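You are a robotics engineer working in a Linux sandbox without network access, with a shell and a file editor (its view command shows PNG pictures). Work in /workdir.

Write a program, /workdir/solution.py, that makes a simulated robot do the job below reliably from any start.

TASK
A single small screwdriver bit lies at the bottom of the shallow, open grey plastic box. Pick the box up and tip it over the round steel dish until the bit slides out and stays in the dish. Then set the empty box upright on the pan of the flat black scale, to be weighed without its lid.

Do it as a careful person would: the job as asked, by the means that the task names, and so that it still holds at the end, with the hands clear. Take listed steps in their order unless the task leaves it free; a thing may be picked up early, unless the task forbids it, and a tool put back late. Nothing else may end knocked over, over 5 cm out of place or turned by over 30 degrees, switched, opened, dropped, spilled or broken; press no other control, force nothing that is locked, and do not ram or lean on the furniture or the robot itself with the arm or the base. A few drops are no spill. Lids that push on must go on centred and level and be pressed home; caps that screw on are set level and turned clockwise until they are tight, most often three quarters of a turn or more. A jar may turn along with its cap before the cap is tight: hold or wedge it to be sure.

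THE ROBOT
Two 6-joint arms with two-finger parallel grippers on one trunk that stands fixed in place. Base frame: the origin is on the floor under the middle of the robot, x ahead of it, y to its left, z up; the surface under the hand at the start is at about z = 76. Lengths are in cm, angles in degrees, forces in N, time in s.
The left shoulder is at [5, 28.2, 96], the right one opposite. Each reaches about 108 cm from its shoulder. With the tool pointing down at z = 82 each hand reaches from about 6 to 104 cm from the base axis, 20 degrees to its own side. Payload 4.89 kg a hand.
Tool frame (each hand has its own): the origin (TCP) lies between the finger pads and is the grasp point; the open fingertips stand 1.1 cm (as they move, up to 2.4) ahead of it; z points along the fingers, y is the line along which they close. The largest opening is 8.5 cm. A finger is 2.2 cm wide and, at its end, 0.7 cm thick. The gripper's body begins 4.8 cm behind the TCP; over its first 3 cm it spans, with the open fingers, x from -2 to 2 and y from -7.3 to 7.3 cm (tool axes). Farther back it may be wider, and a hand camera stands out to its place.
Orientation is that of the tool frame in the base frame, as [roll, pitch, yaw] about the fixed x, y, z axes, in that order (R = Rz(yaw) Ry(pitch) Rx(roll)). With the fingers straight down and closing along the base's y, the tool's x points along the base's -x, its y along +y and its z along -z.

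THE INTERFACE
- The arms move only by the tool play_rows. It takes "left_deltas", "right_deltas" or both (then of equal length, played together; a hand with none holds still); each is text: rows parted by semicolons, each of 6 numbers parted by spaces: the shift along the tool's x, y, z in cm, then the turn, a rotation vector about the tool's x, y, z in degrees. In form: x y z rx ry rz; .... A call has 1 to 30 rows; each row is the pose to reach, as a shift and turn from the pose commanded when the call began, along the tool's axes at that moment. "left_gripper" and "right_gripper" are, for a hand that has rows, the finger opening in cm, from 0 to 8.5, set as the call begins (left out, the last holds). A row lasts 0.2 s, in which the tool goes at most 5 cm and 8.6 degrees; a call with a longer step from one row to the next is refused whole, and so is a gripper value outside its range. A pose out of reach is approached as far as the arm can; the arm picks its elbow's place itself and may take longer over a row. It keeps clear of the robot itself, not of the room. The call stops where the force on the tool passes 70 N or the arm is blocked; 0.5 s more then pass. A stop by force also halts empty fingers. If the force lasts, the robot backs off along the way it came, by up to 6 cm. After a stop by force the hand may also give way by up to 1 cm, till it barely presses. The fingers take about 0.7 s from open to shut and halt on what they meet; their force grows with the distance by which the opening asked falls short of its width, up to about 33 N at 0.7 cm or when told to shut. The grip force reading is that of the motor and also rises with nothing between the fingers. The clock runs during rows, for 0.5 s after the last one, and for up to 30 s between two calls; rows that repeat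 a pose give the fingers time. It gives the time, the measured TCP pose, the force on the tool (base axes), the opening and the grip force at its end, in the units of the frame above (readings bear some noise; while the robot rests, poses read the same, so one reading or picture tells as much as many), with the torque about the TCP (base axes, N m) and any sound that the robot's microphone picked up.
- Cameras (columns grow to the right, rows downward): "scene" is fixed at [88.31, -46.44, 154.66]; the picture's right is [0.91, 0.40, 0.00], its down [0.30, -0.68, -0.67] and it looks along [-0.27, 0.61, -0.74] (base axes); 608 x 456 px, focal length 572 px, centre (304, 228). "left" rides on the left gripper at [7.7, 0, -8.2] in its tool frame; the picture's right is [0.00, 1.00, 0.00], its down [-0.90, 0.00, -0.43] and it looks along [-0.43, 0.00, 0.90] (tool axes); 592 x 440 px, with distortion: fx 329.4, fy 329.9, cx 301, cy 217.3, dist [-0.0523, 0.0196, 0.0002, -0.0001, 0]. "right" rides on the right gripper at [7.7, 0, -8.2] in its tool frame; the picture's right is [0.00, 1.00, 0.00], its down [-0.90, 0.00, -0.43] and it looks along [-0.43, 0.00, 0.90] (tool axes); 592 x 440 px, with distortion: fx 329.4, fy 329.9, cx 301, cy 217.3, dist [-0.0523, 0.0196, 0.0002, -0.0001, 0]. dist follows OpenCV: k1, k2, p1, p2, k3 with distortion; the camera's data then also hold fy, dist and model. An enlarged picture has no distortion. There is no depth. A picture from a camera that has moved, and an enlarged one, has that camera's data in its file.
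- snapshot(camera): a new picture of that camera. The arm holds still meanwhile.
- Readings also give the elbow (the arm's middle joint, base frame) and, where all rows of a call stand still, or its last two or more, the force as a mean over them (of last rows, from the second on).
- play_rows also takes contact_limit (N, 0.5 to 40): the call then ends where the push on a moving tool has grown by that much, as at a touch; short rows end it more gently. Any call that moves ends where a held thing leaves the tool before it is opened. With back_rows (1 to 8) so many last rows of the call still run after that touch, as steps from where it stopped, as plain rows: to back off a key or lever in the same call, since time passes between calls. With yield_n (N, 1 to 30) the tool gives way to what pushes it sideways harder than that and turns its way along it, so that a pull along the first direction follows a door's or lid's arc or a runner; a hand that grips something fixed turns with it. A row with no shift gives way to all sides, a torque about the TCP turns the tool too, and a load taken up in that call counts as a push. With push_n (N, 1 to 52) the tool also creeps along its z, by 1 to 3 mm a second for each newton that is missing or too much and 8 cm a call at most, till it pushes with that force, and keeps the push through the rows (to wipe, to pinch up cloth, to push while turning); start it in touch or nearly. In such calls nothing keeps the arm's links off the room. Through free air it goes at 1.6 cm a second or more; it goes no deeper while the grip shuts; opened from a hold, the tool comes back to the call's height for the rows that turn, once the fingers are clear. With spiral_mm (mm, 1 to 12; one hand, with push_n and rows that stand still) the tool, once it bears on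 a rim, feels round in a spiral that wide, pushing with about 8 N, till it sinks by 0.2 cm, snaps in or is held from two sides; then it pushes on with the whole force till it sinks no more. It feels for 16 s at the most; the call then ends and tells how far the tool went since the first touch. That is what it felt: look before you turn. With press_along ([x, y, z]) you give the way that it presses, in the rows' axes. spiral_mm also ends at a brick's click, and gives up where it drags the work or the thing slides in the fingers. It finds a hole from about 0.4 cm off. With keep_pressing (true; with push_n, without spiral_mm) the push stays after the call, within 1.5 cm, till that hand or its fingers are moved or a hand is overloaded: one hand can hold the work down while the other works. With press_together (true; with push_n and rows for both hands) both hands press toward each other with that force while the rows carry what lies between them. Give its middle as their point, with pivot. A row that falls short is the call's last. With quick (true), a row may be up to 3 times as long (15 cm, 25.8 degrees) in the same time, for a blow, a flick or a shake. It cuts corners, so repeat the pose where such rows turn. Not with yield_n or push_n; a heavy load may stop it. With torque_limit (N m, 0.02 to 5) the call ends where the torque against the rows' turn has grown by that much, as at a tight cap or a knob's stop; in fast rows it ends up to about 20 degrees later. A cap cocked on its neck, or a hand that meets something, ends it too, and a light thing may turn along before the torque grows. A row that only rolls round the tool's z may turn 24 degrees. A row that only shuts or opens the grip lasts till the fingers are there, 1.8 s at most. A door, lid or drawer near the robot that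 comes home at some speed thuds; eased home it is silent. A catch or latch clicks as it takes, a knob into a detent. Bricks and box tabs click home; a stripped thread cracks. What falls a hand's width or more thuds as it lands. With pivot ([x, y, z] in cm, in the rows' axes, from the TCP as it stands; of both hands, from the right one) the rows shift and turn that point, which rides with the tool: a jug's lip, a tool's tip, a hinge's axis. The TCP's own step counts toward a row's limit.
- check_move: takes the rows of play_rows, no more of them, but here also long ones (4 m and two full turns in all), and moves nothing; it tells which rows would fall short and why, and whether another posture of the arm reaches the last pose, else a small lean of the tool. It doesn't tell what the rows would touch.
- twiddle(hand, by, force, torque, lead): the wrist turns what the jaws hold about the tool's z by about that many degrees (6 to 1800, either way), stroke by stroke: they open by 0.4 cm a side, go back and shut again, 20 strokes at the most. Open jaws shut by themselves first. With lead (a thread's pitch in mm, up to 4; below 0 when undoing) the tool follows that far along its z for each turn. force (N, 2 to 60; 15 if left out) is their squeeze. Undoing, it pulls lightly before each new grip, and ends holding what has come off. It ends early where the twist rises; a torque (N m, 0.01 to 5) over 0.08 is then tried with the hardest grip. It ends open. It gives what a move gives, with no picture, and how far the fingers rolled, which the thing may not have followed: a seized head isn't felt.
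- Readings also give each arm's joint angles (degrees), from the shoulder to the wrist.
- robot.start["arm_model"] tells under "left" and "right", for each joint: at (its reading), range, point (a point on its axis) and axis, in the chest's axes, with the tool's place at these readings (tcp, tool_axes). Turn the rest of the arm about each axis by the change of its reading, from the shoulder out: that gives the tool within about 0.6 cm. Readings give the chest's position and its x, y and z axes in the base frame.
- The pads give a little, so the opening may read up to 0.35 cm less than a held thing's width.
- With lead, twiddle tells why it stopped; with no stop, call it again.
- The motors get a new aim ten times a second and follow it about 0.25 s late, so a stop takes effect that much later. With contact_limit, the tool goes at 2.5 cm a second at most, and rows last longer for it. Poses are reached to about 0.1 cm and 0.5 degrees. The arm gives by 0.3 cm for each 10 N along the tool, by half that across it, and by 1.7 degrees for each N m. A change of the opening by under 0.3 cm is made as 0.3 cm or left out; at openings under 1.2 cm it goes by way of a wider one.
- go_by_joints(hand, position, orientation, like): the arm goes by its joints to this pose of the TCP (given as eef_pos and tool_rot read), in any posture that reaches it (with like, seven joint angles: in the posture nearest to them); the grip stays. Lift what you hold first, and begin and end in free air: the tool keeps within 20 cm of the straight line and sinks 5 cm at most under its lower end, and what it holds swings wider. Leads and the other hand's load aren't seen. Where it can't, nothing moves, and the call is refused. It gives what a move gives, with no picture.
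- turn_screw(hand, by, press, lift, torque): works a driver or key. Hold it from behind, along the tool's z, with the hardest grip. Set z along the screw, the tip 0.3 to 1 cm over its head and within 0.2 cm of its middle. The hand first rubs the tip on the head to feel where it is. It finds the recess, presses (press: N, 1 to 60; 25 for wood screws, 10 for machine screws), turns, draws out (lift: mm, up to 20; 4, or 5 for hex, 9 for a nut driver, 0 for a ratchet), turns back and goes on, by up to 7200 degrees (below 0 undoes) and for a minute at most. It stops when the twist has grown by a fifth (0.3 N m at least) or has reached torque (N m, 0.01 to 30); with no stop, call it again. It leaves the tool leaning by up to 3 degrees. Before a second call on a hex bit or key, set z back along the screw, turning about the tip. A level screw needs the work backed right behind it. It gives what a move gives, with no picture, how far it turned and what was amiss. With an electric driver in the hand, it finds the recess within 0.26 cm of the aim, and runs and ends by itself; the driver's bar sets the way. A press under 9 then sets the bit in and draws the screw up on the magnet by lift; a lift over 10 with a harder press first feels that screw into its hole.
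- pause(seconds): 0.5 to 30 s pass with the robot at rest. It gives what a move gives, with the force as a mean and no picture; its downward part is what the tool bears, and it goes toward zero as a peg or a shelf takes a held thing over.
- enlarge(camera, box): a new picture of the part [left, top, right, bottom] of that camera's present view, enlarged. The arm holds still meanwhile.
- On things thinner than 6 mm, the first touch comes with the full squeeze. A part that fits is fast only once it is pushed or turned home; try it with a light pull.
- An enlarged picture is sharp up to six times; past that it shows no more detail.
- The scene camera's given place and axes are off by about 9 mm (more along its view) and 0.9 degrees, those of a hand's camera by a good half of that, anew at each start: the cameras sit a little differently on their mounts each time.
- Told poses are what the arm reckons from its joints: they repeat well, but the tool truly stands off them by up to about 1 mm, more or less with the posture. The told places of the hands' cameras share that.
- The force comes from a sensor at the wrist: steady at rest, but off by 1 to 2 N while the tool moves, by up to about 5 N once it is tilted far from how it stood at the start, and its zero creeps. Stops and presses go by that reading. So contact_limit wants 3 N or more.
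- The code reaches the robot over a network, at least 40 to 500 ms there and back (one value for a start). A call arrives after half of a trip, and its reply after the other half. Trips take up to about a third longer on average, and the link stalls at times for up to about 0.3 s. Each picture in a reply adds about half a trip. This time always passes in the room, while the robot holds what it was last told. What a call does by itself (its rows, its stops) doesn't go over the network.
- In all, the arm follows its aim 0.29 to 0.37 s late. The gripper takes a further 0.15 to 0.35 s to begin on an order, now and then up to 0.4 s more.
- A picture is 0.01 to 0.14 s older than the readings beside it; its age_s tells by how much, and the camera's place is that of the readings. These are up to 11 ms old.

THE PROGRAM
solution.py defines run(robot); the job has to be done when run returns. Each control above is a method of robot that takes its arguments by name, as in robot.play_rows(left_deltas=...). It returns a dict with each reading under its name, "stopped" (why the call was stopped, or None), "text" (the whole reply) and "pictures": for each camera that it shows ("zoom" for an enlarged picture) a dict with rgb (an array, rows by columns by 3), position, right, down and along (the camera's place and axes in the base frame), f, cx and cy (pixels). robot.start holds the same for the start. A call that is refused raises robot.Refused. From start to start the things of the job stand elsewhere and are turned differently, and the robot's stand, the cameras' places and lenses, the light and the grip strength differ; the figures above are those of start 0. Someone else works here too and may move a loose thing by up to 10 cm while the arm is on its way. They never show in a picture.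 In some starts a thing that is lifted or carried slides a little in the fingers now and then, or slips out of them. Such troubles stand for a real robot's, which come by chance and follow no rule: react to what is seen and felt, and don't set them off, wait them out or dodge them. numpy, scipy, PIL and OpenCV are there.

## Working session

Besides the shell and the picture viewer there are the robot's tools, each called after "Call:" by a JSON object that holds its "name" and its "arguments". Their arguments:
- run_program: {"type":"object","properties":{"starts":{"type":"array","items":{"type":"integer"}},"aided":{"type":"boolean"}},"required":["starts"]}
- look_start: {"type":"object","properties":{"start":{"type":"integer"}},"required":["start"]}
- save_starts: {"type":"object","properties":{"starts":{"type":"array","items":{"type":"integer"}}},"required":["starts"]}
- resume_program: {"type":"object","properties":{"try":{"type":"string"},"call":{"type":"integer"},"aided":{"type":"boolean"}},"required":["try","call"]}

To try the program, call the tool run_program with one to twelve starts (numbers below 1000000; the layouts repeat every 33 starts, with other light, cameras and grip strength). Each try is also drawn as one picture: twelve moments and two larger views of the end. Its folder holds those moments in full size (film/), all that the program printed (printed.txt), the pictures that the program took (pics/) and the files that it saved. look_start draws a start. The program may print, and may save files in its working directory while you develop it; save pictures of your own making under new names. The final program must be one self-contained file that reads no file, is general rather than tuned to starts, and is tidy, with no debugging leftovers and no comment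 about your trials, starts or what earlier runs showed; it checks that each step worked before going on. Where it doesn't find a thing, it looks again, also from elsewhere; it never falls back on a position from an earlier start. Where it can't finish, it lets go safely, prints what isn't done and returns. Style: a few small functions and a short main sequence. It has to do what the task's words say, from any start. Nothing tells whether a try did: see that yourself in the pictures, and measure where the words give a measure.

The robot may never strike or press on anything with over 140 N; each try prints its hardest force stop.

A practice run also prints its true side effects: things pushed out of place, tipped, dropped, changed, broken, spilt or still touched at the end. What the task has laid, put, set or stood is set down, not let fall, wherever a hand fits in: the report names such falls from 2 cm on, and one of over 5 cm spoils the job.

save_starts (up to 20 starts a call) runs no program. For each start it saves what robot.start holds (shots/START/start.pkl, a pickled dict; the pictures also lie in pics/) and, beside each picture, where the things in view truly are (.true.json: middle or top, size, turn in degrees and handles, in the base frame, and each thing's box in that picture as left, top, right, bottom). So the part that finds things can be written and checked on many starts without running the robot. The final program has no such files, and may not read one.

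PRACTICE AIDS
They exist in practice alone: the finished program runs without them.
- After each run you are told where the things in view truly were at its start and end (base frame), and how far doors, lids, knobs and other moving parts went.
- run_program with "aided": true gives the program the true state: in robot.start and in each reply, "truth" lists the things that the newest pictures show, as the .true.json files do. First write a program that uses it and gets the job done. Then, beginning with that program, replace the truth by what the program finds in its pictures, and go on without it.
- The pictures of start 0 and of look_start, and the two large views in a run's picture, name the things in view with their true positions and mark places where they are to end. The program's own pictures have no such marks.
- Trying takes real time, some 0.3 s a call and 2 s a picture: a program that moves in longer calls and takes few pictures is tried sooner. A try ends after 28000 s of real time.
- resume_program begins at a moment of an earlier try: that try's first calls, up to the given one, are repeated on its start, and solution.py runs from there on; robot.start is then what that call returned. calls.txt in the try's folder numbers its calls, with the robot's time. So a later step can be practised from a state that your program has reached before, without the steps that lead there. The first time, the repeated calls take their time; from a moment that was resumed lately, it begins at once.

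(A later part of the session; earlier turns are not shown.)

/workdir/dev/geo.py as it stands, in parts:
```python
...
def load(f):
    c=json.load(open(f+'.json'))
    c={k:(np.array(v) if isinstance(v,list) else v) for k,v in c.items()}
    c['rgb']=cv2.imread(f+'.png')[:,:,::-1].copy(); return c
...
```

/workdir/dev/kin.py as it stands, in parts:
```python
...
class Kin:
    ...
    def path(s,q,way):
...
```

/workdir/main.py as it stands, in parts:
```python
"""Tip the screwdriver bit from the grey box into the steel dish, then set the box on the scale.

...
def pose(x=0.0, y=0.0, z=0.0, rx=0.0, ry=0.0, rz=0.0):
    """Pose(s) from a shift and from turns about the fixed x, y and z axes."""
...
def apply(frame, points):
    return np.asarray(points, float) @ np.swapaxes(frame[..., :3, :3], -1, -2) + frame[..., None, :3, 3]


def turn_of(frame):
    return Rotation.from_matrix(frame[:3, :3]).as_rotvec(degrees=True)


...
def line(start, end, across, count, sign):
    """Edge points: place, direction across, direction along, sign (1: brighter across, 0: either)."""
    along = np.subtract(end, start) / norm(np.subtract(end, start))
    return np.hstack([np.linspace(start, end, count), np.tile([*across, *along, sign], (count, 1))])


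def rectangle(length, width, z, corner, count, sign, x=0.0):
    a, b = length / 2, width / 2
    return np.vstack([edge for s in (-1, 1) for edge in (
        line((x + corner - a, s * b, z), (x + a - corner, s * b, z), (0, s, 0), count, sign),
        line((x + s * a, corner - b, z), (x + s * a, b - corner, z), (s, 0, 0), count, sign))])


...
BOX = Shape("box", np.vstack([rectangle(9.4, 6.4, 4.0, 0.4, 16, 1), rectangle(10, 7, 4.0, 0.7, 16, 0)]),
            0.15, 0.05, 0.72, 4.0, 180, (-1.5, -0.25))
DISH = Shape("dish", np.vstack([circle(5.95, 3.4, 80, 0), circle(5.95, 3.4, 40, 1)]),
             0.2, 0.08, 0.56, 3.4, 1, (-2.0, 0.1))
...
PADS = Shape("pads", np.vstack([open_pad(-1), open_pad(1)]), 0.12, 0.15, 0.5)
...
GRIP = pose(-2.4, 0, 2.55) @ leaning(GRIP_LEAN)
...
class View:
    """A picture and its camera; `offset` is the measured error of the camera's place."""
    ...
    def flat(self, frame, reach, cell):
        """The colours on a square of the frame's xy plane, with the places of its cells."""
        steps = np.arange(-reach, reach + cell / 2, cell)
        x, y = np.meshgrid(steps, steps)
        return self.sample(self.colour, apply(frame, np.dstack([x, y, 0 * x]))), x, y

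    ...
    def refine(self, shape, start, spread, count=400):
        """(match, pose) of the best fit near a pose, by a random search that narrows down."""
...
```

```bash
cd /workdir && for s in 11 16 18 19; do echo "== $s"; grep -v -E "calibrate" runs/008_start$s/trace.txt | head -48 | cut -c1-150; done
```

```text
== 11
spot box right 0.89 [82.4  -8.99 76.  ] 90.38
spot dish right 0.82 [99.45 -4.71 76.  ] -4.42
spot scale right 0.72 [87.23  9.58 76.  ] -0.17
spot box right 0.89 [82.41 -9.   76.  ] 90.25
spot box left 0.89 [82.87 -9.29 76.  ] 89.75
spot box left 0.92 [82.84 -9.11 76.  ] 90.01
   TRUE held [-0.14  0.03 -0.04] 0
bias 0.78 [ 0.14 -0.02 -0.24] [ 0.38  0.2  -0.23]
   TRUE held [-0.33  0.02 -2.07] 0
grip 0.9 [-0.2  -0.03 -1.84] [-0.45  1.36 -0.09] 7.0
   stopped: stopped in row 6 (left hand): the force on the tool changed by as much as was asked; the c
touch True [82.85 -9.1  76.33]
spot box right 0.89 [82.3  -8.84 76.  ] 90.56
spot box left 0.89 [82.79 -9.15 76.  ] 89.37
spot box left 0.92 [82.77 -9.03 76.  ] 89.82
   TRUE held [-0.14  0.06 -0.06] 0
bias 0.84 [ 0.11 -0.07 -0.21] [ 0.32  0.12 -0.13]
grip 0.88 [ 0.04 -0.01 -0.06] [-0.21 -0.08 -0.02] 7.0
grip 0.89 [-0.   -0.04 -0.13] [ 0.14 -0.36 -0.05] 7.0
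grip 0.88 [-0.01 -0.05 -0.14] [ 0.09 -0.07 -0.01] 7.0
bit in box 0.04
spot dish right 0.84 [99.47 -4.72 76.  ] 1.93
pour heading -46
grip 0.84 [-0.13  0.02 -0.04] [-0.33  0.74 -0.29] 7.0
   TRUE held [-0.04  0.09 -0.55] 75
grip 0.82 [ 0.1   0.14 -0.51] [-1.19 -0.24  0.44] 7.0
spot dish right 0.82 [99.43 -4.71 76.  ] 1.38
   TRUE held [ 0.4  -0.02 -0.7 ] 106
grip 0.82 [ 0.43  0.12 -0.91] [-0.01 -0.59 -0.61] 7.0
grip 0.79 [ 0.54 -0.02 -0.89] [-1.4  -1.22 -0.93] 7.0
   TRUE held [ 0.52  0.07 -0.51] 20
grip 0.88 [ 0.58  0.01 -0.52] [-1.48 -1.81 -0.67] 7.0
bit in box 0.0
spot scale right 0.72 [87.24  9.62 76.  ] -0.09
grip 0.94 [ 0.45 -0.11 -0.49] [-2.   -0.1   0.07] 7.0
spot scale left 0.44 [87.77  9.29 76.  ] 0.2
   stopped: stopped in row 6 (left hand): the force on the tool changed by as much as was asked; the c
touch True [88.99  9.63 77.96]
spot box left 0.94 [88.84  9.28 77.8 ] 89.71
spot scale left 0.61 [87.64  9.35 76.  ] 0.68
off the pan's middle 0.61
spot dish right 0.84 [99.48 -4.73 76.  ] 2.0
bit in dish right 0.04
spot dish left 0.79 [99.85 -5.48 76.  ] 4.27
bit in dish left 0.05
== 16
spot box right 0.81 [ 72.81 -14.26  76.  ] 90.43
spot dish right 0.82 [ 89.98 -10.09  76.  ] 1.37
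spot scale right 0.81 [77.74  4.02 76.  ] 0.48
spot box right 0.8 [ 72.94 -14.31  76.  ] 90.43
spot box left 0.91 [ 72.91 -14.11  76.  ] 89.2
spot box left 0.88 [ 72.91 -14.11  76.  ] 89.25
   TRUE held [-0.05  0.02 -0.08] 0
bias 0.72 [ 0.35 -0.18 -0.48] [-0.21 -0.91 -0.26]
grip 0.7 [-0.04 -0.08 -0.18] [-0.49  1.    0.85] 6.99
grip 0.74 [-0.08  0.02  0.23] [-0.74  2.6   0.37] 6.99
grip 0.75 [-0.06 -0.09  0.09] [0.15 1.59 0.1 ] 6.99
bit in box 0.05
spot dish right 0.81 [ 89.97 -10.08  76.  ] 2.03
pour heading -70
   TRUE held [ 0.27 -0.   -1.6 ] 25
grip 0.86 [ 0.05 -0.05 -1.51] [-0.11  2.28  0.02] 7.04
   stopped: stopped in row 6 (left hand): the force on the tool changed by as much as was asked; the c
touch True [ 72.84 -14.2   76.12]
spot box right 0.81 [ 72.71 -14.55  76.  ] 89.2
spot box left 0.91 [ 72.81 -14.34  76.  ] 88.86
spot box left 0.92 [ 72.78 -14.4   76.  ] 88.68
   TRUE held [ 0.01  0.01 -0.03] 0
bias 0.79 [ 0.12 -0.04 -0.17] [-0.67  1.97  0.25]
grip 0.9 [0.03 0.04 0.01] [ 0.4  -0.32  0.22] 6.99
   stopped: stopped in row 3 (left hand): the held thing left the tool; the commanded pose is now the 
   TRUE moved grey project box [72.8, -14.3, 80.0] [72.7, -13.6, 78.0] -93.0 0 at 66.0
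   stopped: stopped in row 3 (left hand): the force on the tool changed by as much as was asked; the c
touch True [ 72.78 -14.39  76.9 ]
   TRUE moved grey project box [72.8, -13.4, 78.0] [72.9, -8.7, 96.4] -92.0 0 at 83.3
spot box right 0.55 [ 71.98 -28.4   76.  ] 170.23
spot box right 0.56 [ 72.51 -26.65  76.  ] 81.26
spot box right 0.64 [ 70.26 -28.03  76.  ] 170.03
spot box right 0.53 [83.91  8.66 76.  ] 90.29
spot box right 0.54 [ 72.01 -28.46  76.  ] 170.8
   TRUE moved grey project box [72.9, -8.7, 96.4] [73.1, -3.9, 100.1] -92.0 1 at 104.9
spot box right 0.55 [ 71.95 -28.41  76.  ] 170.38
spot box right 0.6 [70.06  6.43 76.  ] 88.24
spot box right 0.64 [ 70.39 -27.32  76.  ] 169.74
spot box right 0.5 [111.88 -22.76  76.  ] 11.88
spot box right 0.55 [ 72.01 -28.44  76.  ] 170.69
   TRUE moved grey project box [73.1, -4.0, 100.0] [73.3, 0.7, 103.8] -92.0 1 at 127.0
spot box right 0.54 [ 71.97 -28.41  76.  ] 170.19
spot box right 0.57 [ 71.53 -26.57  76.  ] 80.94
spot box right 0.63 [ 70.32 -28.06  76.  ] 170.92
spot box right 0.49 [111.87 -22.84  76.  ] 11.87
spot box right 0.54 [ 71.98 -28.39  76.  ] 170.69
   TRUE moved grey project box [73.2, 0.7, 103.7] [73.4, 5.5, 107.4] -92.0 2 at 149.7
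== 18
spot box right 0.83 [82.6 -4.5 76. ] 90.6
spot dish right 0.84 [99.7  -0.57 76.  ] 4.49
spot scale right 0.76 [87.55 13.68 76.  ] -0.69
spot box right 0.84 [82.59 -4.5  76.  ] 90.57
spot box left 0.9 [83.09 -4.32 76.  ] 90.01
spot box left 0.9 [83.02 -4.32 76.  ] 90.39
   TRUE held [-0.13  0.04 -0.03] 0
bias 0.59 [ 0.27 -0.12 -0.21] [-0.61  4.   -1.33]
grip 0.66 [ 0.29  0.01 -0.16] [-1.2   2.15  0.11] 7.01
grip 0.66 [ 0.34 -0.12 -0.2 ] [-1.66  1.36 -0.21] 7.01
grip 0.67 [ 0.33 -0.17 -0.14] [-2.9   1.89 -0.42] 7.01
bit in box 0.05
spot dish right 0.84 [99.67 -0.55 76.  ] 2.94
pour heading -46
   TRUE held [-0.05 -0.05 -1.51] 26
grip 0.69 [-0.03 -0.05 -1.32] [-2.24 -0.41 -0.59] 7.04
   TRUE held [ 0.39 -0.04 -1.82] 77
grip 0.75 [ 0.36  0.1  -2.24] [-1.3  -3.07  0.23] 7.01
   stopped: stopped in row 8 (left hand): the force on the tool changed by as much as was asked; the c
touch True [82.99 -4.36 76.09]
   TRUE moved grey project box [82.9, -4.5, 78.4] [82.9, -4.4, 78.0] -90.0 0 at 42.7
spot box right 0.82 [82.52 -4.85 76.  ] 90.49
spot box left 0.89 [83.01 -4.69 76.  ] 90.36
spot box left 0.92 [83.03 -4.67 76.  ] 90.01
   TRUE held [-0.14 -0.03  0.08] 0
bias 0.52 [ 0.18 -0.02 -0.22] [-1.06  1.17 -1.24]
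grip 0.64 [ 0.37 -0.11 -0.17] [-0.82  4.46  0.5 ] 7.01
grip 0.65 [ 0.37 -0.05 -0.14] [-0.6   5.28  1.02] 7.01
grip 0.63 [ 0.44 -0.14 -0.27] [-0.45  4.06  1.19] 7.01
bit in box 0.07
spot dish right 0.85 [99.63 -0.56 76.  ] 2.78
pour heading -46
   TRUE held [-0.19 -0.07 -0.25] 25
grip 0.67 [ 0.19  0.11 -0.33] [1.58 7.17 1.27] 7.01
grip 0.64 [ 0.19  0.04 -0.46] [0.89 5.91 1.12] 7.01
spot dish right 0.81 [99.66 -0.53 76.  ] -6.06
grip 0.65 [ 0.11  0.   -0.54] [0.55 2.63 0.51] 7.01
grip 0.58 [ 0.03 -0.03 -0.35] [1.24 4.87 0.44] 7.01
   TRUE held [-0.17  0.01 -0.47] 1
grip 0.7 [ 0.1  -0.01 -0.61] [0.08 8.   0.47] 7.01
bit in box 0.01
spot scale right 0.7 [87.49 13.77 76.  ] 0.22
grip 0.67 [ 0.07 -0.   -0.58] [0.27 8.07 1.14] 7.01
spot scale left 0.33 [87.87 14.2  76.  ] 0.52
   stopped: stopped in row 7 (left hand): the force on the tool changed by as much as was asked; the c
touch True [89.26 13.85 77.99]
spot box left 0.96 [89.27 14.08 77.8 ] 88.57
spot scale left 0.59 [87.96 14.41 76.  ] 1.08
== 19
spot box right 0.82 [72.7  -9.41 76.  ] 89.99
spot dish right 0.83 [89.84 -5.24 76.  ] -1.18
spot scale right 0.78 [77.72  8.91 76.  ] -0.28
spot box right 0.82 [72.7  -9.41 76.  ] 89.96
spot box left 0.91 [72.97 -9.42 76.  ] 89.38
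spot box left 0.9 [72.86 -9.21 76.  ] 89.36
   TRUE held [-0.14  0.   -0.02] 0
bias 0.81 [ 0.16 -0.2  -0.21] [-0.43 -0.54 -0.14]
   TRUE held [-0.2   0.02 -1.99] 0
grip 0.84 [-0.12 -0.01 -1.91] [-0.3   0.83 -0.98] 6.99
   stopped: stopped in row 6 (left hand): the force on the tool changed by as much as was asked; the c
touch True [72.81 -9.21 76.18]
spot box right 0.82 [72.52 -9.41 76.  ] 90.76
spot box left 0.9 [72.75 -9.44 76.  ] 90.04
spot box left 0.89 [72.57 -9.25 76.  ] 89.81
   TRUE held [-0.14  0.03 -0.05] 0
bias 0.84 [ 0.12 -0.11 -0.21] [ 0.42 -0.36 -0.08]
grip 0.9 [ 0.06  0.03 -0.  ] [ 0.4  -0.06 -0.5 ] 6.99
grip 0.88 [ 0.11  0.01 -0.04] [-0.18 -0.24 -0.47] 6.99
grip 0.91 [0.1  0.01 0.01] [-0.1  -0.15 -0.52] 6.99
bit in box 0.05
spot dish right 0.83 [89.83 -5.3  76.  ] -0.53
pour heading -70
   TRUE held [ 0.06 -0.03 -1.75] 25
grip 0.82 [ 0.25 -0.02 -1.9 ] [ 1.18  3.02 -0.11] 6.99
   TRUE moved steel parts dish [90.0, -5.0, 77.7] [89.8, -5.5, 77.7] -96.0 0 at 53.7
   stopped: stopped in row 6 (left hand): the force on the tool changed by as much as was asked; the c
touch True [72.63 -9.28 76.19]
   TRUE moved grey project box [72.7, -9.0, 78.3] [72.7, -8.9, 78.0] -90.0 0 at 59.4
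spot box right 0.82 [72.36 -9.27 76.  ] 89.87
spot box left 0.9 [72.55 -9.25 76.  ] 88.73
spot box left 0.91 [72.53 -9.06 76.  ] 88.89
   TRUE held [-0.17 -0.01 -0.01] 0
bias 0.84 [ 0.14 -0.14 -0.18] [ 0.39 -0.2  -0.06]
grip 0.9 [0.03 0.04 0.04] [ 1.07  0.01 -0.29] 6.99
grip 0.85 [ 0.12  0.04 -0.06] [ 0.35 -0.17  0.46] 6.99
grip 0.87 [ 0.11  0.03 -0.06] [ 0.25 -0.36  0.28] 6.99
bit in box 0.05
spot dish right 0.84 [89.66 -5.69 76.  ] 2.48
pour heading -70
   stopped: stopped in row 5 (left hand): the held thing left the tool; the commanded pose is now the 
   TRUE moved grey project box [72.5, -8.9, 82.7] [77.6, -6.6, 78.0] -95.0 0 at 80.5
   stopped: stopped in row 4 (left hand): the force on the tool changed by as much as was asked; the c
touch True [72.55 -9.05 76.92]
   TRUE moved grey project box [77.6, -6.6, 78.0] [81.8, -6.0, 78.0] -95.0 0 at 88.1
   TRUE moved steel parts dish [89.8, -5.5, 77.7] [91.2, -5.3, 77.7] -96.0 0 at 88.1
spot box right 0.81 [81.42 -6.4  76.  ] 85.46
spot box left 0.94 [81.57 -6.31 76.  ] 84.58
```

View /workdir/runs/008_start16/film.png

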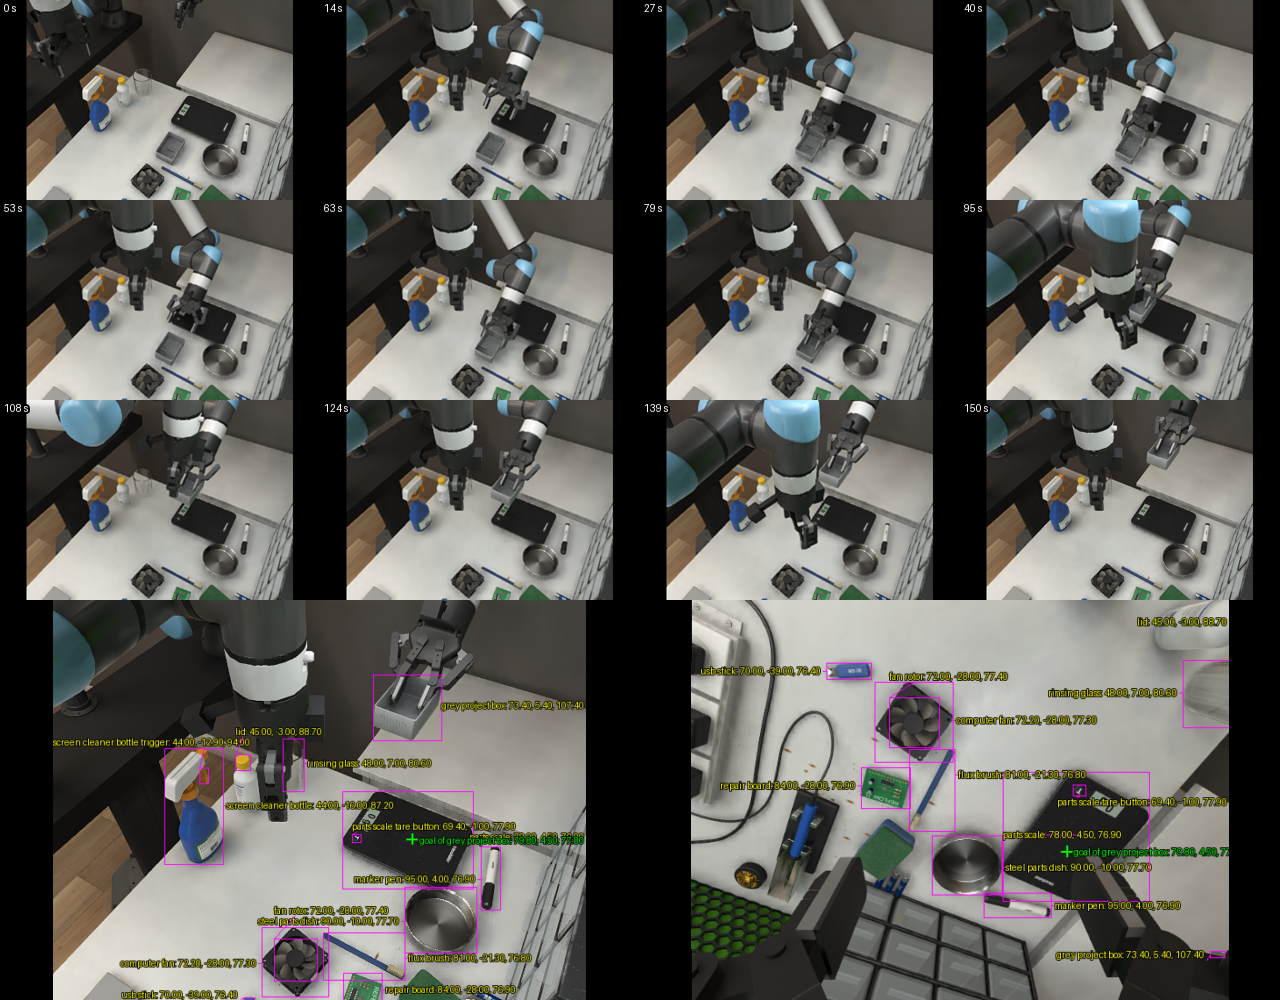

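```bash
cd /workdir && grep -E "scale|pan" runs/008_start12/trace.txt; grep -H "TRUE" runs/008_start{9,10,12,13,14,15,17,20}/trace.txt | grep -v "0$" ; grep -h "^bias" runs/008_*/trace.txt; grep -H "bit in" runs/008_*/trace.txt | awk -F: '{a[$1]=a[$1]" |"$2} END{for(k in a) print k, a[k]}' | sed 's/bit in//g' | sort; ls runs/008_start18/pics | grep png | tr '\n' ' '
```

```text
spot scale right 0.56 [87.88 13.95 76.  ] 179.39
spot scale right 0.57 [87.89 14.11 76.  ] 178.49
spot scale left 0.42 [87.99 11.16 76.  ] -0.65
spot scale right 0.55 [87.91 14.19 76.  ] 178.71
spot scale left 0.63 [87.97 14.59 76.  ] -0.21
off the pan's middle 3.77
runs/008_start9/trace.txt:   TRUE held [0.05 0.01 0.16] 104
runs/008_start9/trace.txt:   TRUE held [-0.06 -0.12 -0.03] 15
runs/008_start12/trace.txt:   TRUE held [-0.06  0.   -0.41] 25
runs/008_start13/trace.txt:   TRUE moved grey project box [79.4, 9.3, 80.1] [79.4, 9.4, 79.8] -91.0 0 at 49.2
runs/008_start15/trace.txt:   TRUE held [ 0.16 -0.03  0.09] 15
runs/008_start20/trace.txt:   TRUE held [-0.08  0.01 -0.33] 25
runs/008_start20/trace.txt:   TRUE held [ 0.01 -0.15 -0.21] 105
runs/008_start20/trace.txt:   TRUE held [-0.06  0.01 -0.31] 4
bias 0.75 [ 0.06  0.01 -0.15] [0.16 0.42 0.25]
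bias 0.78 [ 0.14 -0.02 -0.24] [ 0.38  0.2  -0.23]
bias 0.84 [ 0.11 -0.07 -0.21] [ 0.32  0.12 -0.13]
bias 0.76 [ 0.19 -0.15 -0.2 ] [ 0.29 -0.05 -0.39]
bias 0.62 [ 0.26  0.03 -0.35] [ 0.22  1.38 -0.57]
bias 0.72 [ 0.24 -0.09 -0.22] [ 0.04 -0.83 -0.19]
bias 0.81 [ 0.19 -0.08 -0.32] [-0.12  1.97  0.2 ]
bias 0.72 [ 0.35 -0.18 -0.48] [-0.21 -0.91 -0.26]
bias 0.79 [ 0.12 -0.04 -0.17] [-0.67  1.97  0.25]
bias 0.8 [ 0.01 -0.01 -0.16] [0.26 0.73 0.97]
bias 0.59 [ 0.27 -0.12 -0.21] [-0.61  4.   -1.33]
bias 0.52 [ 0.18 -0.02 -0.22] [-1.06  1.17 -1.24]
bias 0.81 [ 0.16 -0.2  -0.21] [-0.43 -0.54 -0.14]
bias 0.84 [ 0.12 -0.11 -0.21] [ 0.42 -0.36 -0.08]
bias 0.84 [ 0.14 -0.14 -0.18] [ 0.39 -0.2  -0.06]
bias 0.84 [ 0.03 -0.07 -0.07] [-0.48  0.22  0.21]
bias 0.8 [ 0.07 -0.   -0.12] [0.3  0.69 0.7 ]
runs/008_start10/trace.txt  | box 0.05 | box 0.01 | dish right 0.04 | dish left 0.07
runs/008_start11/trace.txt  | box 0.04 | box 0.0 | dish right 0.04 | dish left 0.05
runs/008_start12/trace.txt  | box 0.05 | box 0.02 | dish right 0.05 | dish left 0.06
runs/008_start13/trace.txt  | box 0.05 | box 0.01 | dish right 0.05 | dish left 0.05
runs/008_start14/trace.txt  | box 0.05 | box 0.01 | dish right 0.06 | dish left 0.07
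runs/008_start15/trace.txt  | box 0.05 | box 0.01 | dish right 0.04 | dish left 0.07
runs/008_start16/trace.txt  | box 0.05
runs/008_start17/trace.txt  | box 0.05 | box 0.01 | dish right 0.05 | dish left 0.07
runs/008_start18/trace.txt  | box 0.05 | box 0.07 | box 0.01 | dish right 0.07 | dish left 0.06
runs/008_start19/trace.txt  | box 0.05 | box 0.05
runs/008_start20/trace.txt  | box 0.05 | box 0.01 | dish right 0.05 | dish left 0.07
runs/008_start9/trace.txt  | box 0.05 | box 0.02 | dish right 0.05 | dish left 0.07
000_left.png 000_right.png 000_scene.png 002_right.png 003_left.png 004_right.png 005_right.png 006_right.png 007_right.png 009_zoom.png 010_right.png 012_left.png 015_left.png 019_left.png 021_left.png 024_left.png 025_left.png 026_right.png 028_left.png 031_left.png 039_right.png 042_left.png 044_left.png 048_left.png 050_left.png 053_left.png 054_left.png 055_right.png 057_left.png 060_left.png 061_right.png 064_left.png 066_left.png 070_left.png 071_right.png 074_left.png 075_left.png 081_left.png 082_left.png 083_right.png 084_right.png 086_zoom.png 087_left.png 088_left.png 089_zoom.png 
```

```bash
cd /workdir && cat dev/mont.py; W=4 S=440 python3 dev/mont.py 'runs/008_start18/pics/0[4-9]*_[lz]*.png'
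```

```text
import cv2,glob,numpy as np,sys,os
def mont(fs,out='/workdir/pics/v.jpg',w=4,size=(456,342)):
    ims=[]
    for f in fs:
        i=cv2.resize(cv2.imread(f),size,interpolation=cv2.INTER_AREA); cv2.putText(i,'/'.join(f.split('/')[-3::2])[-26:-4],(4,18),0,.55,(0,255,255),1); ims.append(i)
    while len(ims)%w: ims.append(ims[0]*0)
    cv2.imwrite(out,np.vstack([np.hstack(ims[i:i+w]) for i in range(0,len(ims),w)]))
if __name__=='__main__':
    fs=[f for a in sys.argv[1:] for f in sorted(glob.glob(a))]
    mont(fs,w=int(os.environ.get('W',4)),size=(int(os.environ.get('S',456)),int(os.environ.get('S',456))*3//4))
```

View /workdir/pics/v.jpg

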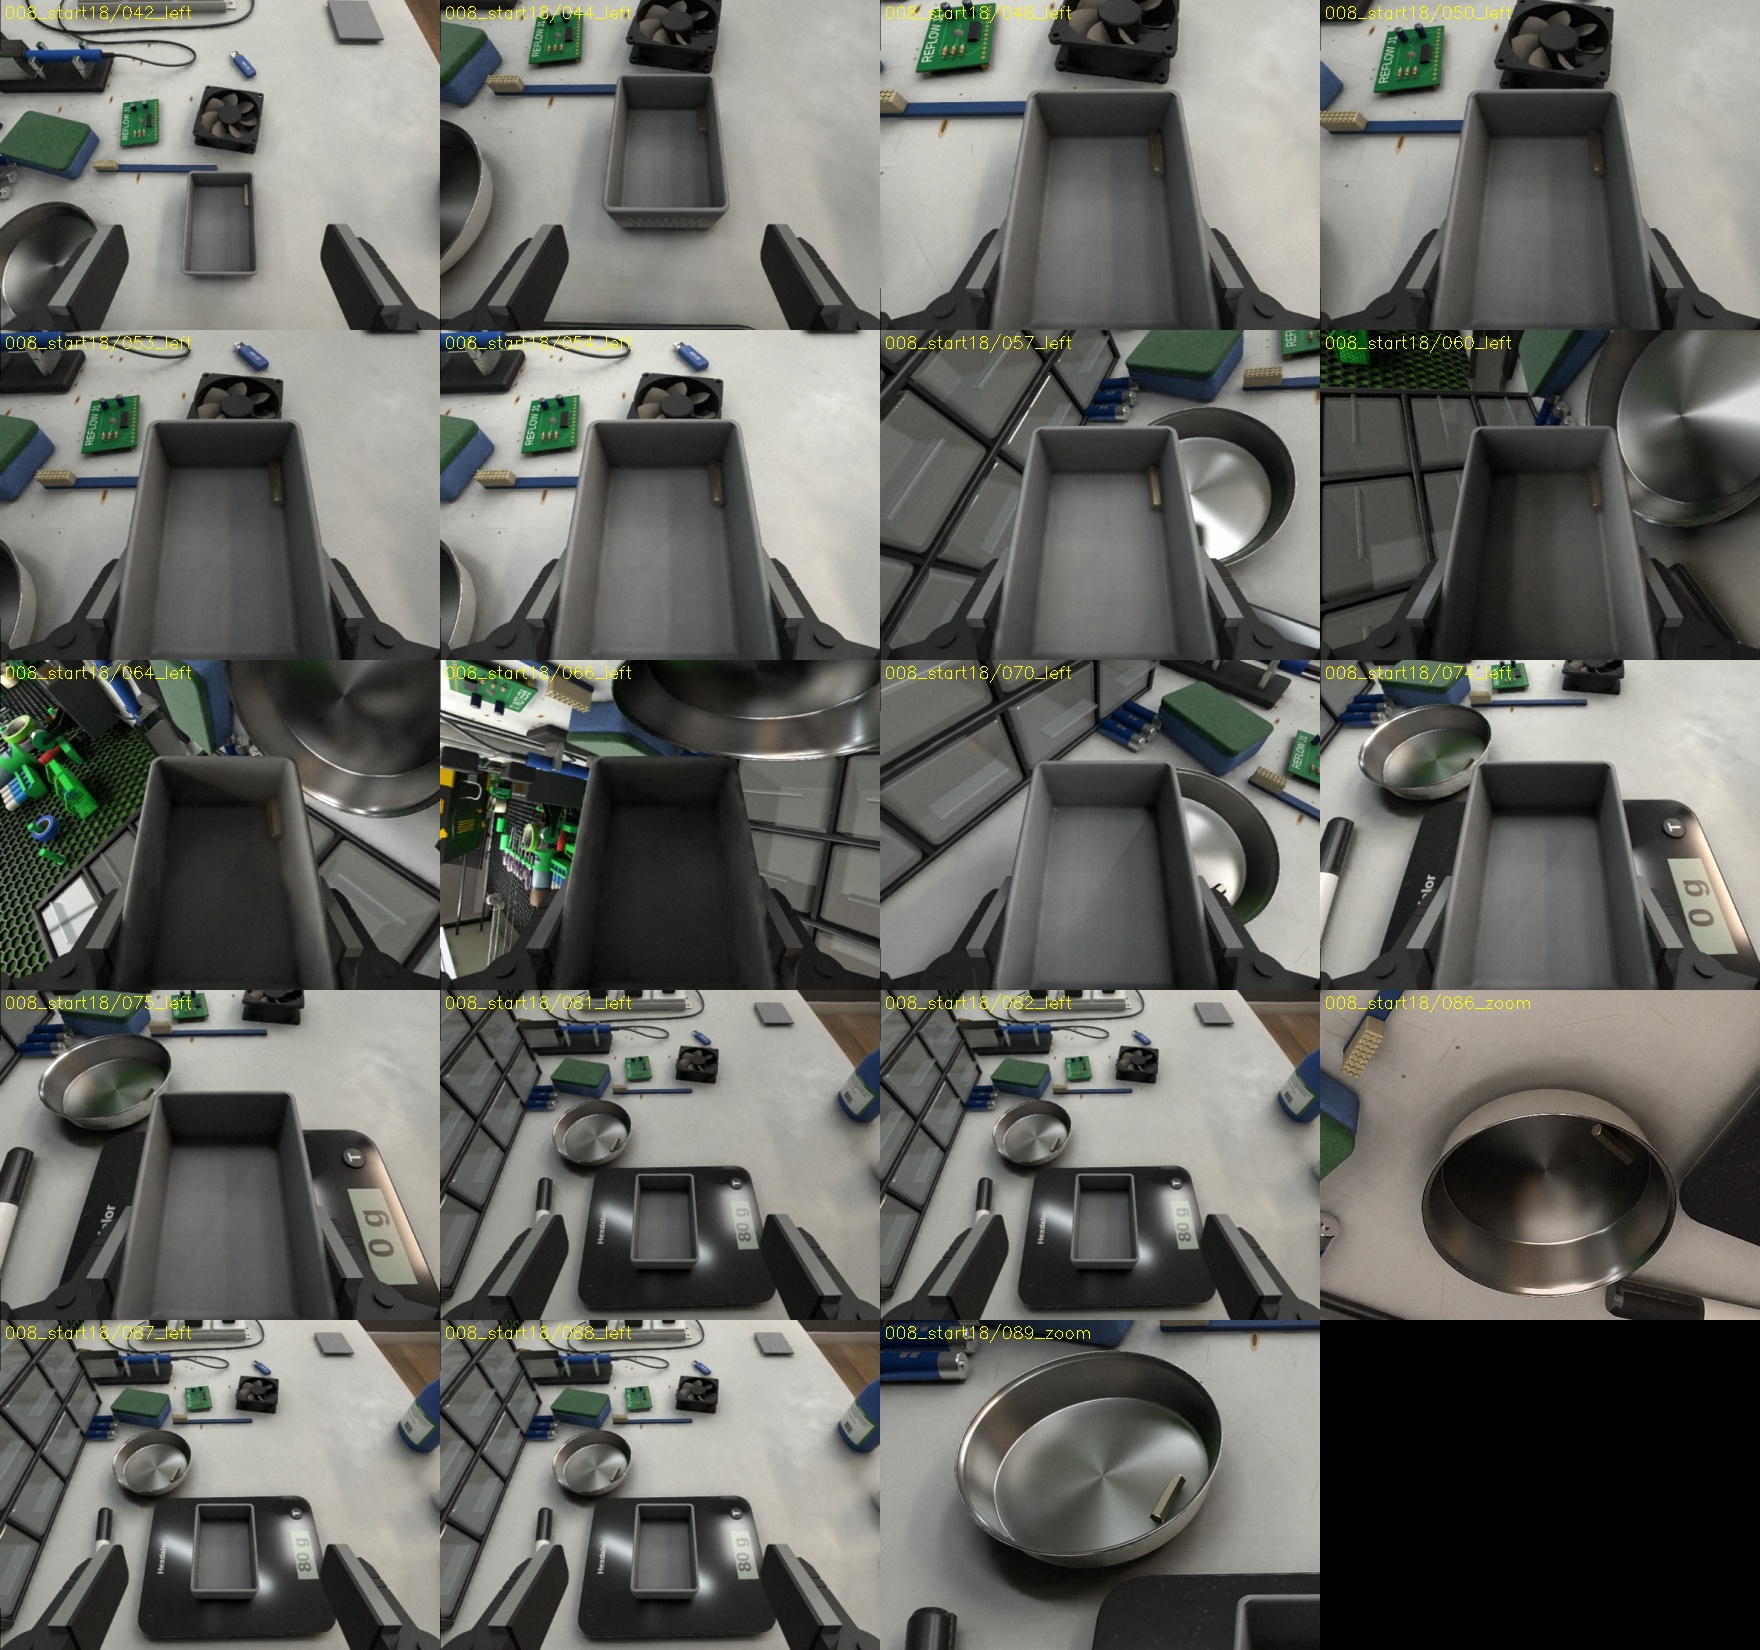

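```bash
cd /workdir && cat > dev/t5.py <<'E'
import sys,glob,pickle,re
sys.path.insert(0,'/workdir')
from main import *
from multiprocessing import Pool
def cam_err(d,side):
    l=[x for x in open(d+'/trace.txt') if x.startswith('calibrate '+side)][0]
    return np.array([float(v) for v in re.findall(r'-?\d+\.?\d*',l.split('[')[1])])
floor=rectangle(9.3,6.3,0.45,0.3,12,0)
posts=np.vstack([line((4.6,s*3.1,0.8),(4.6,s*3.1,3.6),(0,s,0),8,0) for s in(-1,1)])
MODELS={'rim':BOX,'floor':BOX._replace(edges=np.vstack([BOX.edges,floor])),'floor-':BOX._replace(edges=np.vstack([BOX.edges,rectangle(9.3,6.3,0.45,0.3,16,-1)])),'posts':BOX._replace(edges=np.vstack([BOX.edges,rectangle(9.3,6.3,0.45,0.3,16,-1),posts]))}
def one(d):
    out=[];e=cam_err(d,'left')
    for name,k,pics,st,T in pickle.load(open(d+'/log.pkl','rb')):
        if 'left' not in pics or not 6.5<st['left_width']<7.5: continue
        tool=pose(*st['left_eef_pos'],*st['left_tool_rot']); v=View(pics['left'],tool[:3,:3]@e)
        nom=tool@inv(GRIP); true=(inv(nom)@[*T['grey project box']['centre'],1])[:3]-[0,0,2]
        r=[]
        for m in MODELS.values():
            s,p=v.refine(m,nom@pose(*true),(.4,.15,.4,.5,2,.5),1500); q=inv(nom)@p
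            r.append([s,*((q@[0,0,2,1])[:3]-[0,0,2]-true),*turn_of(q)])
        out.append((np.degrees(np.arccos(nom[2,2])),r))
    return out
if __name__=='__main__':
    R=[x for o in Pool(8).map(one,sorted(glob.glob('runs/008_*'))) for x in o]
    t=np.array([x[0] for x in R]);A=np.array([x[1] for x in R]);np.set_printoptions(precision=2,suppress=True,linewidth=150)
    for lo,hi in((0,10),(10,90),(90,180)):
        m=(t>=lo)&(t<hi);print('tilt',lo,hi,m.sum())
        for i,n in enumerate(MODELS): print('  %7s'%n,'min',A[m,i,0].min().round(2),'mean',A[m,i].mean(0),'std',A[m,i,1:].std(0),'maxpitch',abs(A[m,i,5]).max().round(1))
E
nproc; OMP_NUM_THREADS=1 OPENBLAS_NUM_THREADS=1 python3 dev/t5.py
```

```text
2
tilt 0 10 88
      rim min 0.51 mean [ 0.81  0.34 -0.02 -0.23  0.07  0.22  0.01] std [0.19 0.11 0.17 0.9  1.65 0.44] maxpitch 6.1
    floor min 0.59 mean [ 0.8   0.3  -0.03 -0.18  0.09  0.47  0.07] std [0.09 0.07 0.08 0.64 1.32 0.46] maxpitch 4.3
   floor- min 0.57 mean [ 0.78  0.31 -0.03 -0.21  0.17  0.63  0.09] std [0.1  0.08 0.09 0.63 1.46 0.44] maxpitch 5.1
    posts min 0.57 mean [ 0.77  0.29 -0.02 -0.22  0.11  0.17  0.09] std [0.1  0.09 0.1  0.63 1.82 0.44] maxpitch 6.2
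tilt 10 90 24
      rim min 0.58 mean [ 0.8   0.33  0.05 -0.29  0.04  0.7   0.01] std [0.15 0.11 0.16 0.87 2.1  0.49] maxpitch 5.7
    floor min 0.55 mean [ 0.76  0.29  0.07 -0.19  0.42  1.77 -0.02] std [0.12 0.11 0.12 0.91 2.12 0.57] maxpitch 6.5
   floor- min 0.53 mean [ 0.72  0.31  0.01 -0.31 -0.59  1.24  0.01] std [0.11 0.09 0.19 1.36 1.85 0.49] maxpitch 5.8
    posts min 0.52 mean [ 0.71  0.28  0.02 -0.28 -0.62  1.11  0.14] std [0.11 0.09 0.18 1.12 1.83 0.27] maxpitch 6.1
tilt 90 180 20
      rim min 0.55 mean [ 0.76  0.32  0.04 -0.54  0.33 -0.61 -0.03] std [0.15 0.11 0.23 1.07 2.23 0.54] maxpitch 5.3
    floor min 0.48 mean [ 0.68  0.26 -0.01 -0.52  0.26  0.89 -0.2 ] std [0.18 0.12 0.23 1.37 1.94 0.57] maxpitch 5.3
   floor- min 0.47 mean [ 0.6   0.29  0.03 -0.77  0.11 -0.48 -0.23] std [0.16 0.14 0.23 0.81 2.6  0.48] maxpitch 5.4
    posts min 0.44 mean [ 0.6   0.3  -0.02 -0.77 -0.05 -0.28 -0.19] std [0.16 0.13 0.17 0.97 2.51 0.62] maxpitch 5.3/workdir/dev/t5.py:21: RuntimeWarning: invalid value encountered in arccos
  out.append((np.degrees(np.arccos(nom[2,2])),r))
/workdir/dev/t5.py:21: RuntimeWarning: invalid value encountered in arccos
  out.append((np.degrees(np.arccos(nom[2,2])),r))
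```

```bash
cd /workdir && cat > dev/t6.py <<'E'
import sys,glob,pickle
sys.path.insert(0,'/workdir')
from main import *
from multiprocessing import Pool
def one(f):
    st=pickle.load(open(f,'rb'));out=[]
    for side in('left','right'):
        v=View(st['pictures'][side],np.zeros(3));tool=pose(*st[side+'_eef_pos'],*st[side+'_tool_rot'])
        s,p=v.refine(PADS,tool,(.5,.5,.7,0,0,0),3000);out.append([s,*-(inv(tool)@p)[:3,3]])
    return out
if __name__=='__main__':
    A=np.array(Pool(2).map(one,sorted(glob.glob('shots/*/start.pkl')))).reshape(-1,4);print(len(A),A.mean(0).round(2),A.std(0).round(2),A[:,0].min())
E
OMP_NUM_THREADS=1 OPENBLAS_NUM_THREADS=1 python3 dev/t6.py; grep -h calibrate runs/008_*/trace.txt | awk '{print $2,$3}' | tr '\n' ' '
```

```text
80 [ 0.71  0.05 -0.    0.07] [0.05 0.39 0.34 0.65] 0.5769680738449097
right 0.66 left 0.7 right 0.69 left 0.73 right 0.53 left 0.75 right 0.68 left 0.74 right 0.6 left 0.77 right 0.64 left 0.65 right 0.65 left 0.63 right 0.7 left 0.66 right 0.58 left 0.77 right 0.68 left 0.72 right 0.57 left 0.65 right 0.62 left 0.69 
```

```bash
cd /workdir && cat > dev/t7.py <<'E'
import sys,glob,pickle,re
sys.path.insert(0,'/workdir');sys.path.insert(0,'/workdir/dev')
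from main import *
from t5 import cam_err
from multiprocessing import Pool
def mk(zi,di,do,zo=None):
    return np.vstack([rectangle(9.4+di,6.4+di,zi,0.4,16,1),rectangle(10+do,7+do,zo or zi,0.7,16,0)])
FL=rectangle(9.3,6.3,0.45,0.3,12,0)
M={'base':mk(4,0,0),'z3.8':mk(3.8,0,0),'z3.9 -.1':mk(3.9,-.1,-.1),'z3.85 -.1 0':mk(3.85,-.1,0),'z4 -.2':mk(4,-.2,-.2)}
def one(d):
    out=[];e=cam_err(d,'left');n=0
    for name,k,pics,st,T in pickle.load(open(d+'/log.pkl','rb')):
        if 'left' not in pics or 'grey project box' not in T: continue
        tool=pose(*st['left_eef_pos'],*st['left_tool_rot']); v=View(pics['left'],tool[:3,:3]@e);b=T['grey project box']
        held=6.5<st['left_width']<7.5
        if b['tilt']>1 or tool[2,3]>105: continue
        n+=held
        if held and n%3: continue
        true=pose(*b['centre'],rz=b['yaw'])@pose(z=-2);r=[]
        for m in M.values():
            s,p=v.refine(BOX._replace(edges=np.vstack([m,FL]) if held else m),true,(.4,.15,.4,.5,2,.5) if held else (.4,.4,0,0,0,2),800); q=inv(true)@p
            r.append([s,*(q@[0,0,2,1])[:3]-[0,0,2],*turn_of(q)])
        out.append((held,r))
    return out
if __name__=='__main__':
    R=[x for o in Pool(2).map(one,sorted(glob.glob('runs/008_*'))) for x in o]
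    t=np.array([x[0] for x in R]);A=np.array([x[1] for x in R]);np.set_printoptions(precision=2,suppress=True,linewidth=150)
    for h in(True,False):
        m=t==h;print('held',h,m.sum())
        for i,n in enumerate(M): print('  %12s'%n,'min',A[m,i,0].min().round(2),'mean',A[m,i].mean(0),'std',A[m,i,1:].std(0))
E
OMP_NUM_THREADS=1 OPENBLAS_NUM_THREADS=1 python3 dev/t7.py
```

```text
held True 20
          base min 0.6 mean [ 0.83  0.3  -0.05 -0.19  0.02  0.31 -0.15] std [0.07 0.08 0.1  0.72 1.28 0.55]
          z3.8 min 0.59 mean [ 0.81  0.29 -0.05  0.01 -0.25  0.56 -0.19] std [0.07 0.07 0.09 0.5  0.75 0.45]
      z3.9 -.1 min 0.58 mean [ 0.8   0.25 -0.04 -0.01 -0.13  0.28 -0.2 ] std [0.09 0.1  0.13 0.74 1.12 0.41]
   z3.85 -.1 0 min 0.62 mean [ 0.79  0.25 -0.06 -0.   -0.14  0.18 -0.16] std [0.11 0.09 0.17 1.03 0.95 0.43]
        z4 -.2 min 0.56 mean [ 0.8   0.21 -0.03 -0.02 -0.32  0.   -0.33] std [0.11 0.09 0.15 0.87 1.27 0.48]
held False 78
          base min 0.83 mean [ 0.92  0.23 -0.05 -0.    0.    0.   -0.42] std [0.11 0.12 0.   0.   0.   0.49]
          z3.8 min 0.84 mean [ 0.93  0.29 -0.05 -0.    0.    0.   -0.43] std [0.12 0.13 0.   0.   0.   0.53]
      z3.9 -.1 min 0.85 mean [ 0.93  0.24 -0.08 -0.    0.    0.   -0.25] std [0.11 0.15 0.   0.   0.   0.54]
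   z3.85 -.1 0 min 0.78 mean [ 0.91  0.25 -0.03 -0.    0.    0.   -0.49] std [0.12 0.13 0.   0.   0.   0.58]
        z4 -.2 min 0.83 mean [ 0.92  0.16 -0.09 -0.    0.    0.   -0.16] std [0.12 0.14 0.   0.   0.   0.54]
```

```bash
cd /workdir && cat > dev/t8.py <<'E'
import sys,glob,pickle,re
sys.path.insert(0,'/workdir');sys.path.insert(0,'/workdir/dev')
from main import *
from t5 import cam_err
HB=BOX._replace(edges=np.vstack([rectangle(9.4,6.4,3.8,0.4,16,1),rectangle(10,7,3.8,0.7,16,0),rectangle(9.3,6.3,0.45,0.3,12,0)]))
D=[]
for d in sorted(glob.glob('runs/00[78]_*')):
    e={s:cam_err(d,s) for s in('left','right')}
    for name,k,pics,st,T in pickle.load(open(d+'/log.pkl','rb')):
        side=k['camera'];tool=pose(*st[side+'_eef_pos'],*st[side+'_tool_rot']); v=View(list(pics.values())[0],tool[:3,:3]@e[side])
        b=T.get('grey project box');bit=T.get('screwdriver bit');dish=T['steel parts dish']
        if name=='enlarge':
            s,p=v.refine(DISH,pose(*dish['centre'][:2],76),(.5,.5,0,0,0,0))
            D.append(('dish',side,d,st['clock']>30 and d[-2:] not in('16','19'),v.flat(p@pose(z=1.4),6,.1)[0]))
        elif side=='left' and b['tilt']<=2 and b['centre'][2]<90 and (6.5<st['left_width']<7.5 or st['clock']>35):
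            s,p=v.refine(HB,pose(*b['centre'],rz=b['yaw'])@pose(z=-2),(.4,.15,.4,.5,2,.5))
            inb=bit is not None and norm(np.subtract(bit['centre'],b['centre']))<5.2
            D.append(('box' if st['left_width']<7.5 else 'boxfar',side,d,inb,v.flat(p@pose(z=.7),6,.1)[0]))
pickle.dump(D,open('dev/bits.pkl','wb'))
im=[np.uint8(np.clip(np.nan_to_num(np.exp(x[4])-6),0,255))[...,::-1] for x in D if x[0]=='dish']
while len(im)%12: im.append(im[0]*0)
cv2.imwrite('pics/v.jpg',np.vstack([np.hstack(im[i:i+12]) for i in range(0,len(im),12)]))
E
python3 dev/t8.py
```

```text
(no output)
```

View /workdir/pics/v.jpg

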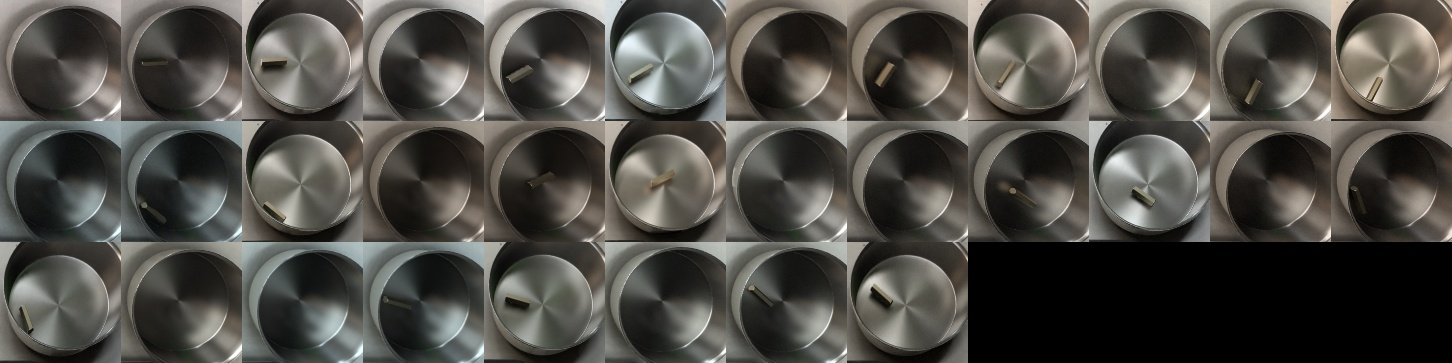

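```bash
cd /workdir && cat > dev/t9.py <<'E'
import sys,pickle
sys.path.insert(0,'/workdir')
from main import *
D=pickle.load(open('dev/bits.pkl','rb'))
st=np.arange(-6,6.05,.1);x,y=np.meshgrid(st,st)
def ridge(img,inside,L,W,F):
    best=0
    for a in range(0,180,15):
        u,v=abs(apply(pose(rz=a),np.dstack([x,y,0*x])[45:-45,45:-45])).T[:2]
        bar=np.float32((u<L)&(v<W));mean=cv2.filter2D(img,-1,bar/bar.sum())
        du,dv=np.rint(apply(pose(rz=a),[(0,F,0)])[0,:2]/.1).astype(int)
        best=max(best,(mean-np.maximum(np.roll(mean,(dv,du),(0,1)),np.roll(mean,(-dv,-du),(0,1))))[inside].max())
    return best
def blob(img,inside,s,k):
    g=cv2.GaussianBlur(img,(0,0),s)
    return cv2.morphologyEx(g,cv2.MORPH_TOPHAT,np.ones((k,k)))[inside].max()
def yel(c,w=(.5,.5,-1)): return np.float32(np.nan_to_num(c@w))
def yel2(c):
    l=np.exp(np.nan_to_num(c));return yel(np.log(l+30))
V={'r.9/.2/.7':lambda c,m:ridge(yel(c),m,.9,.2,.7),'r.9/.12/.7':lambda c,m:ridge(yel(c),m,.9,.12,.7),'r.9/.12/1':lambda c,m:ridge(yel(c),m,.9,.12,1),
'r2 .9/.12/.7':lambda c,m:ridge(yel2(c),m,.9,.12,.7),
'blob2/13':lambda c,m:blob(yel(c),m,2,13),'blob1.5/11':lambda c,m:blob(yel(c),m,1.5,11),'2blob1.5/11':lambda c,m:blob(yel2(c),m,1.5,11),'2blob2/13':lambda c,m:blob(yel2(c),m,2,13)}
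for kind,side in(('box','left'),('boxfar','left'),('dish','left'),('dish','right')):
    m=np.hypot(x,y)<4.5 if kind=='dish' else (abs(x)<4.4)&(abs(y)<2.9)
    S=[d for d in D if d[:2]==(kind,side)];lab=np.array([d[3] for d in S]);print(kind,side,lab.sum(),(~lab).sum())
    for n,f in V.items():
        v=np.array([f(d[4],m) for d in S]);print('  %14s'%n,'pos',np.sort(v[lab])[:3].round(3),'neg',np.sort(v[~lab])[-3:].round(3))
E
python3 dev/t9.py
```

```text
box left 70 22
       r.9/.2/.7 pos [0.036 0.039 0.039] neg [0.022 0.025 0.025]
      r.9/.12/.7 pos [0.038 0.043 0.043] neg [0.026 0.027 0.027]
       r.9/.12/1 pos [0.071 0.078 0.078] neg [0.041 0.041 0.041]
    r2 .9/.12/.7 pos [0.028 0.03  0.031] neg [0.008 0.009 0.009]
        blob2/13 pos [0.097 0.099 0.099] neg [0.062 0.063 0.07 ]
      blob1.5/11 pos [0.108 0.117 0.125] neg [0.072 0.08  0.085]
     2blob1.5/11 pos [0.084 0.087 0.088] neg [0.022 0.024 0.025]
       2blob2/13 pos [0.065 0.067 0.069] neg [0.017 0.018 0.021]
boxfar left 16 40
       r.9/.2/.7 pos [0.017 0.017 0.018] neg [0.025 0.025 0.026]
      r.9/.12/.7 pos [0.018 0.018 0.018] neg [0.029 0.03  0.032]
       r.9/.12/1 pos [0.029 0.03  0.031] neg [0.046 0.046 0.052]
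    r2 .9/.12/.7 pos [0.014 0.014 0.014] neg [0.014 0.015 0.015]
        blob2/13 pos [0.043 0.044 0.044] neg [0.064 0.067 0.083]
      blob1.5/11 pos [0.051 0.052 0.053] neg [0.082 0.089 0.115]
     2blob1.5/11 pos [0.036 0.037 0.037] neg [0.032 0.035 0.039]
       2blob2/13 pos [0.03  0.031 0.032] neg [0.027 0.028 0.029]
dish left 10 0
       r.9/.2/.7 pos [0.049 0.052 0.059] neg []
      r.9/.12/.7 pos [0.052 0.058 0.068] neg []
       r.9/.12/1 pos [0.082 0.084 0.1  ] neg []
    r2 .9/.12/.7 pos [0.034 0.035 0.038] neg []
        blob2/13 pos [0.149 0.15  0.158] neg []
      blob1.5/11 pos [0.149 0.16  0.163] neg []
     2blob1.5/11 pos [0.067 0.069 0.093] neg []
       2blob2/13 pos [0.069 0.077 0.085] neg []
dish right 10 12
       r.9/.2/.7 pos [0.039 0.043 0.045] neg [0.03  0.031 0.035]
      r.9/.12/.7 pos [0.041 0.046 0.048] neg [0.033 0.034 0.035]
       r.9/.12/1 pos [0.072 0.078 0.079] neg [0.054 0.057 0.058]
    r2 .9/.12/.7 pos [0.027 0.028 0.029] neg [0.024 0.024 0.024]
        blob2/13 pos [0.08  0.09  0.106] neg [0.083 0.083 0.086]
      blob1.5/11 pos [0.076 0.1   0.105] neg [0.082 0.083 0.086]
     2blob1.5/11 pos [0.077 0.078 0.079] neg [0.058 0.061 0.069]
       2blob2/13 pos [0.071 0.072 0.075] neg [0.062 0.064 0.071]
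```

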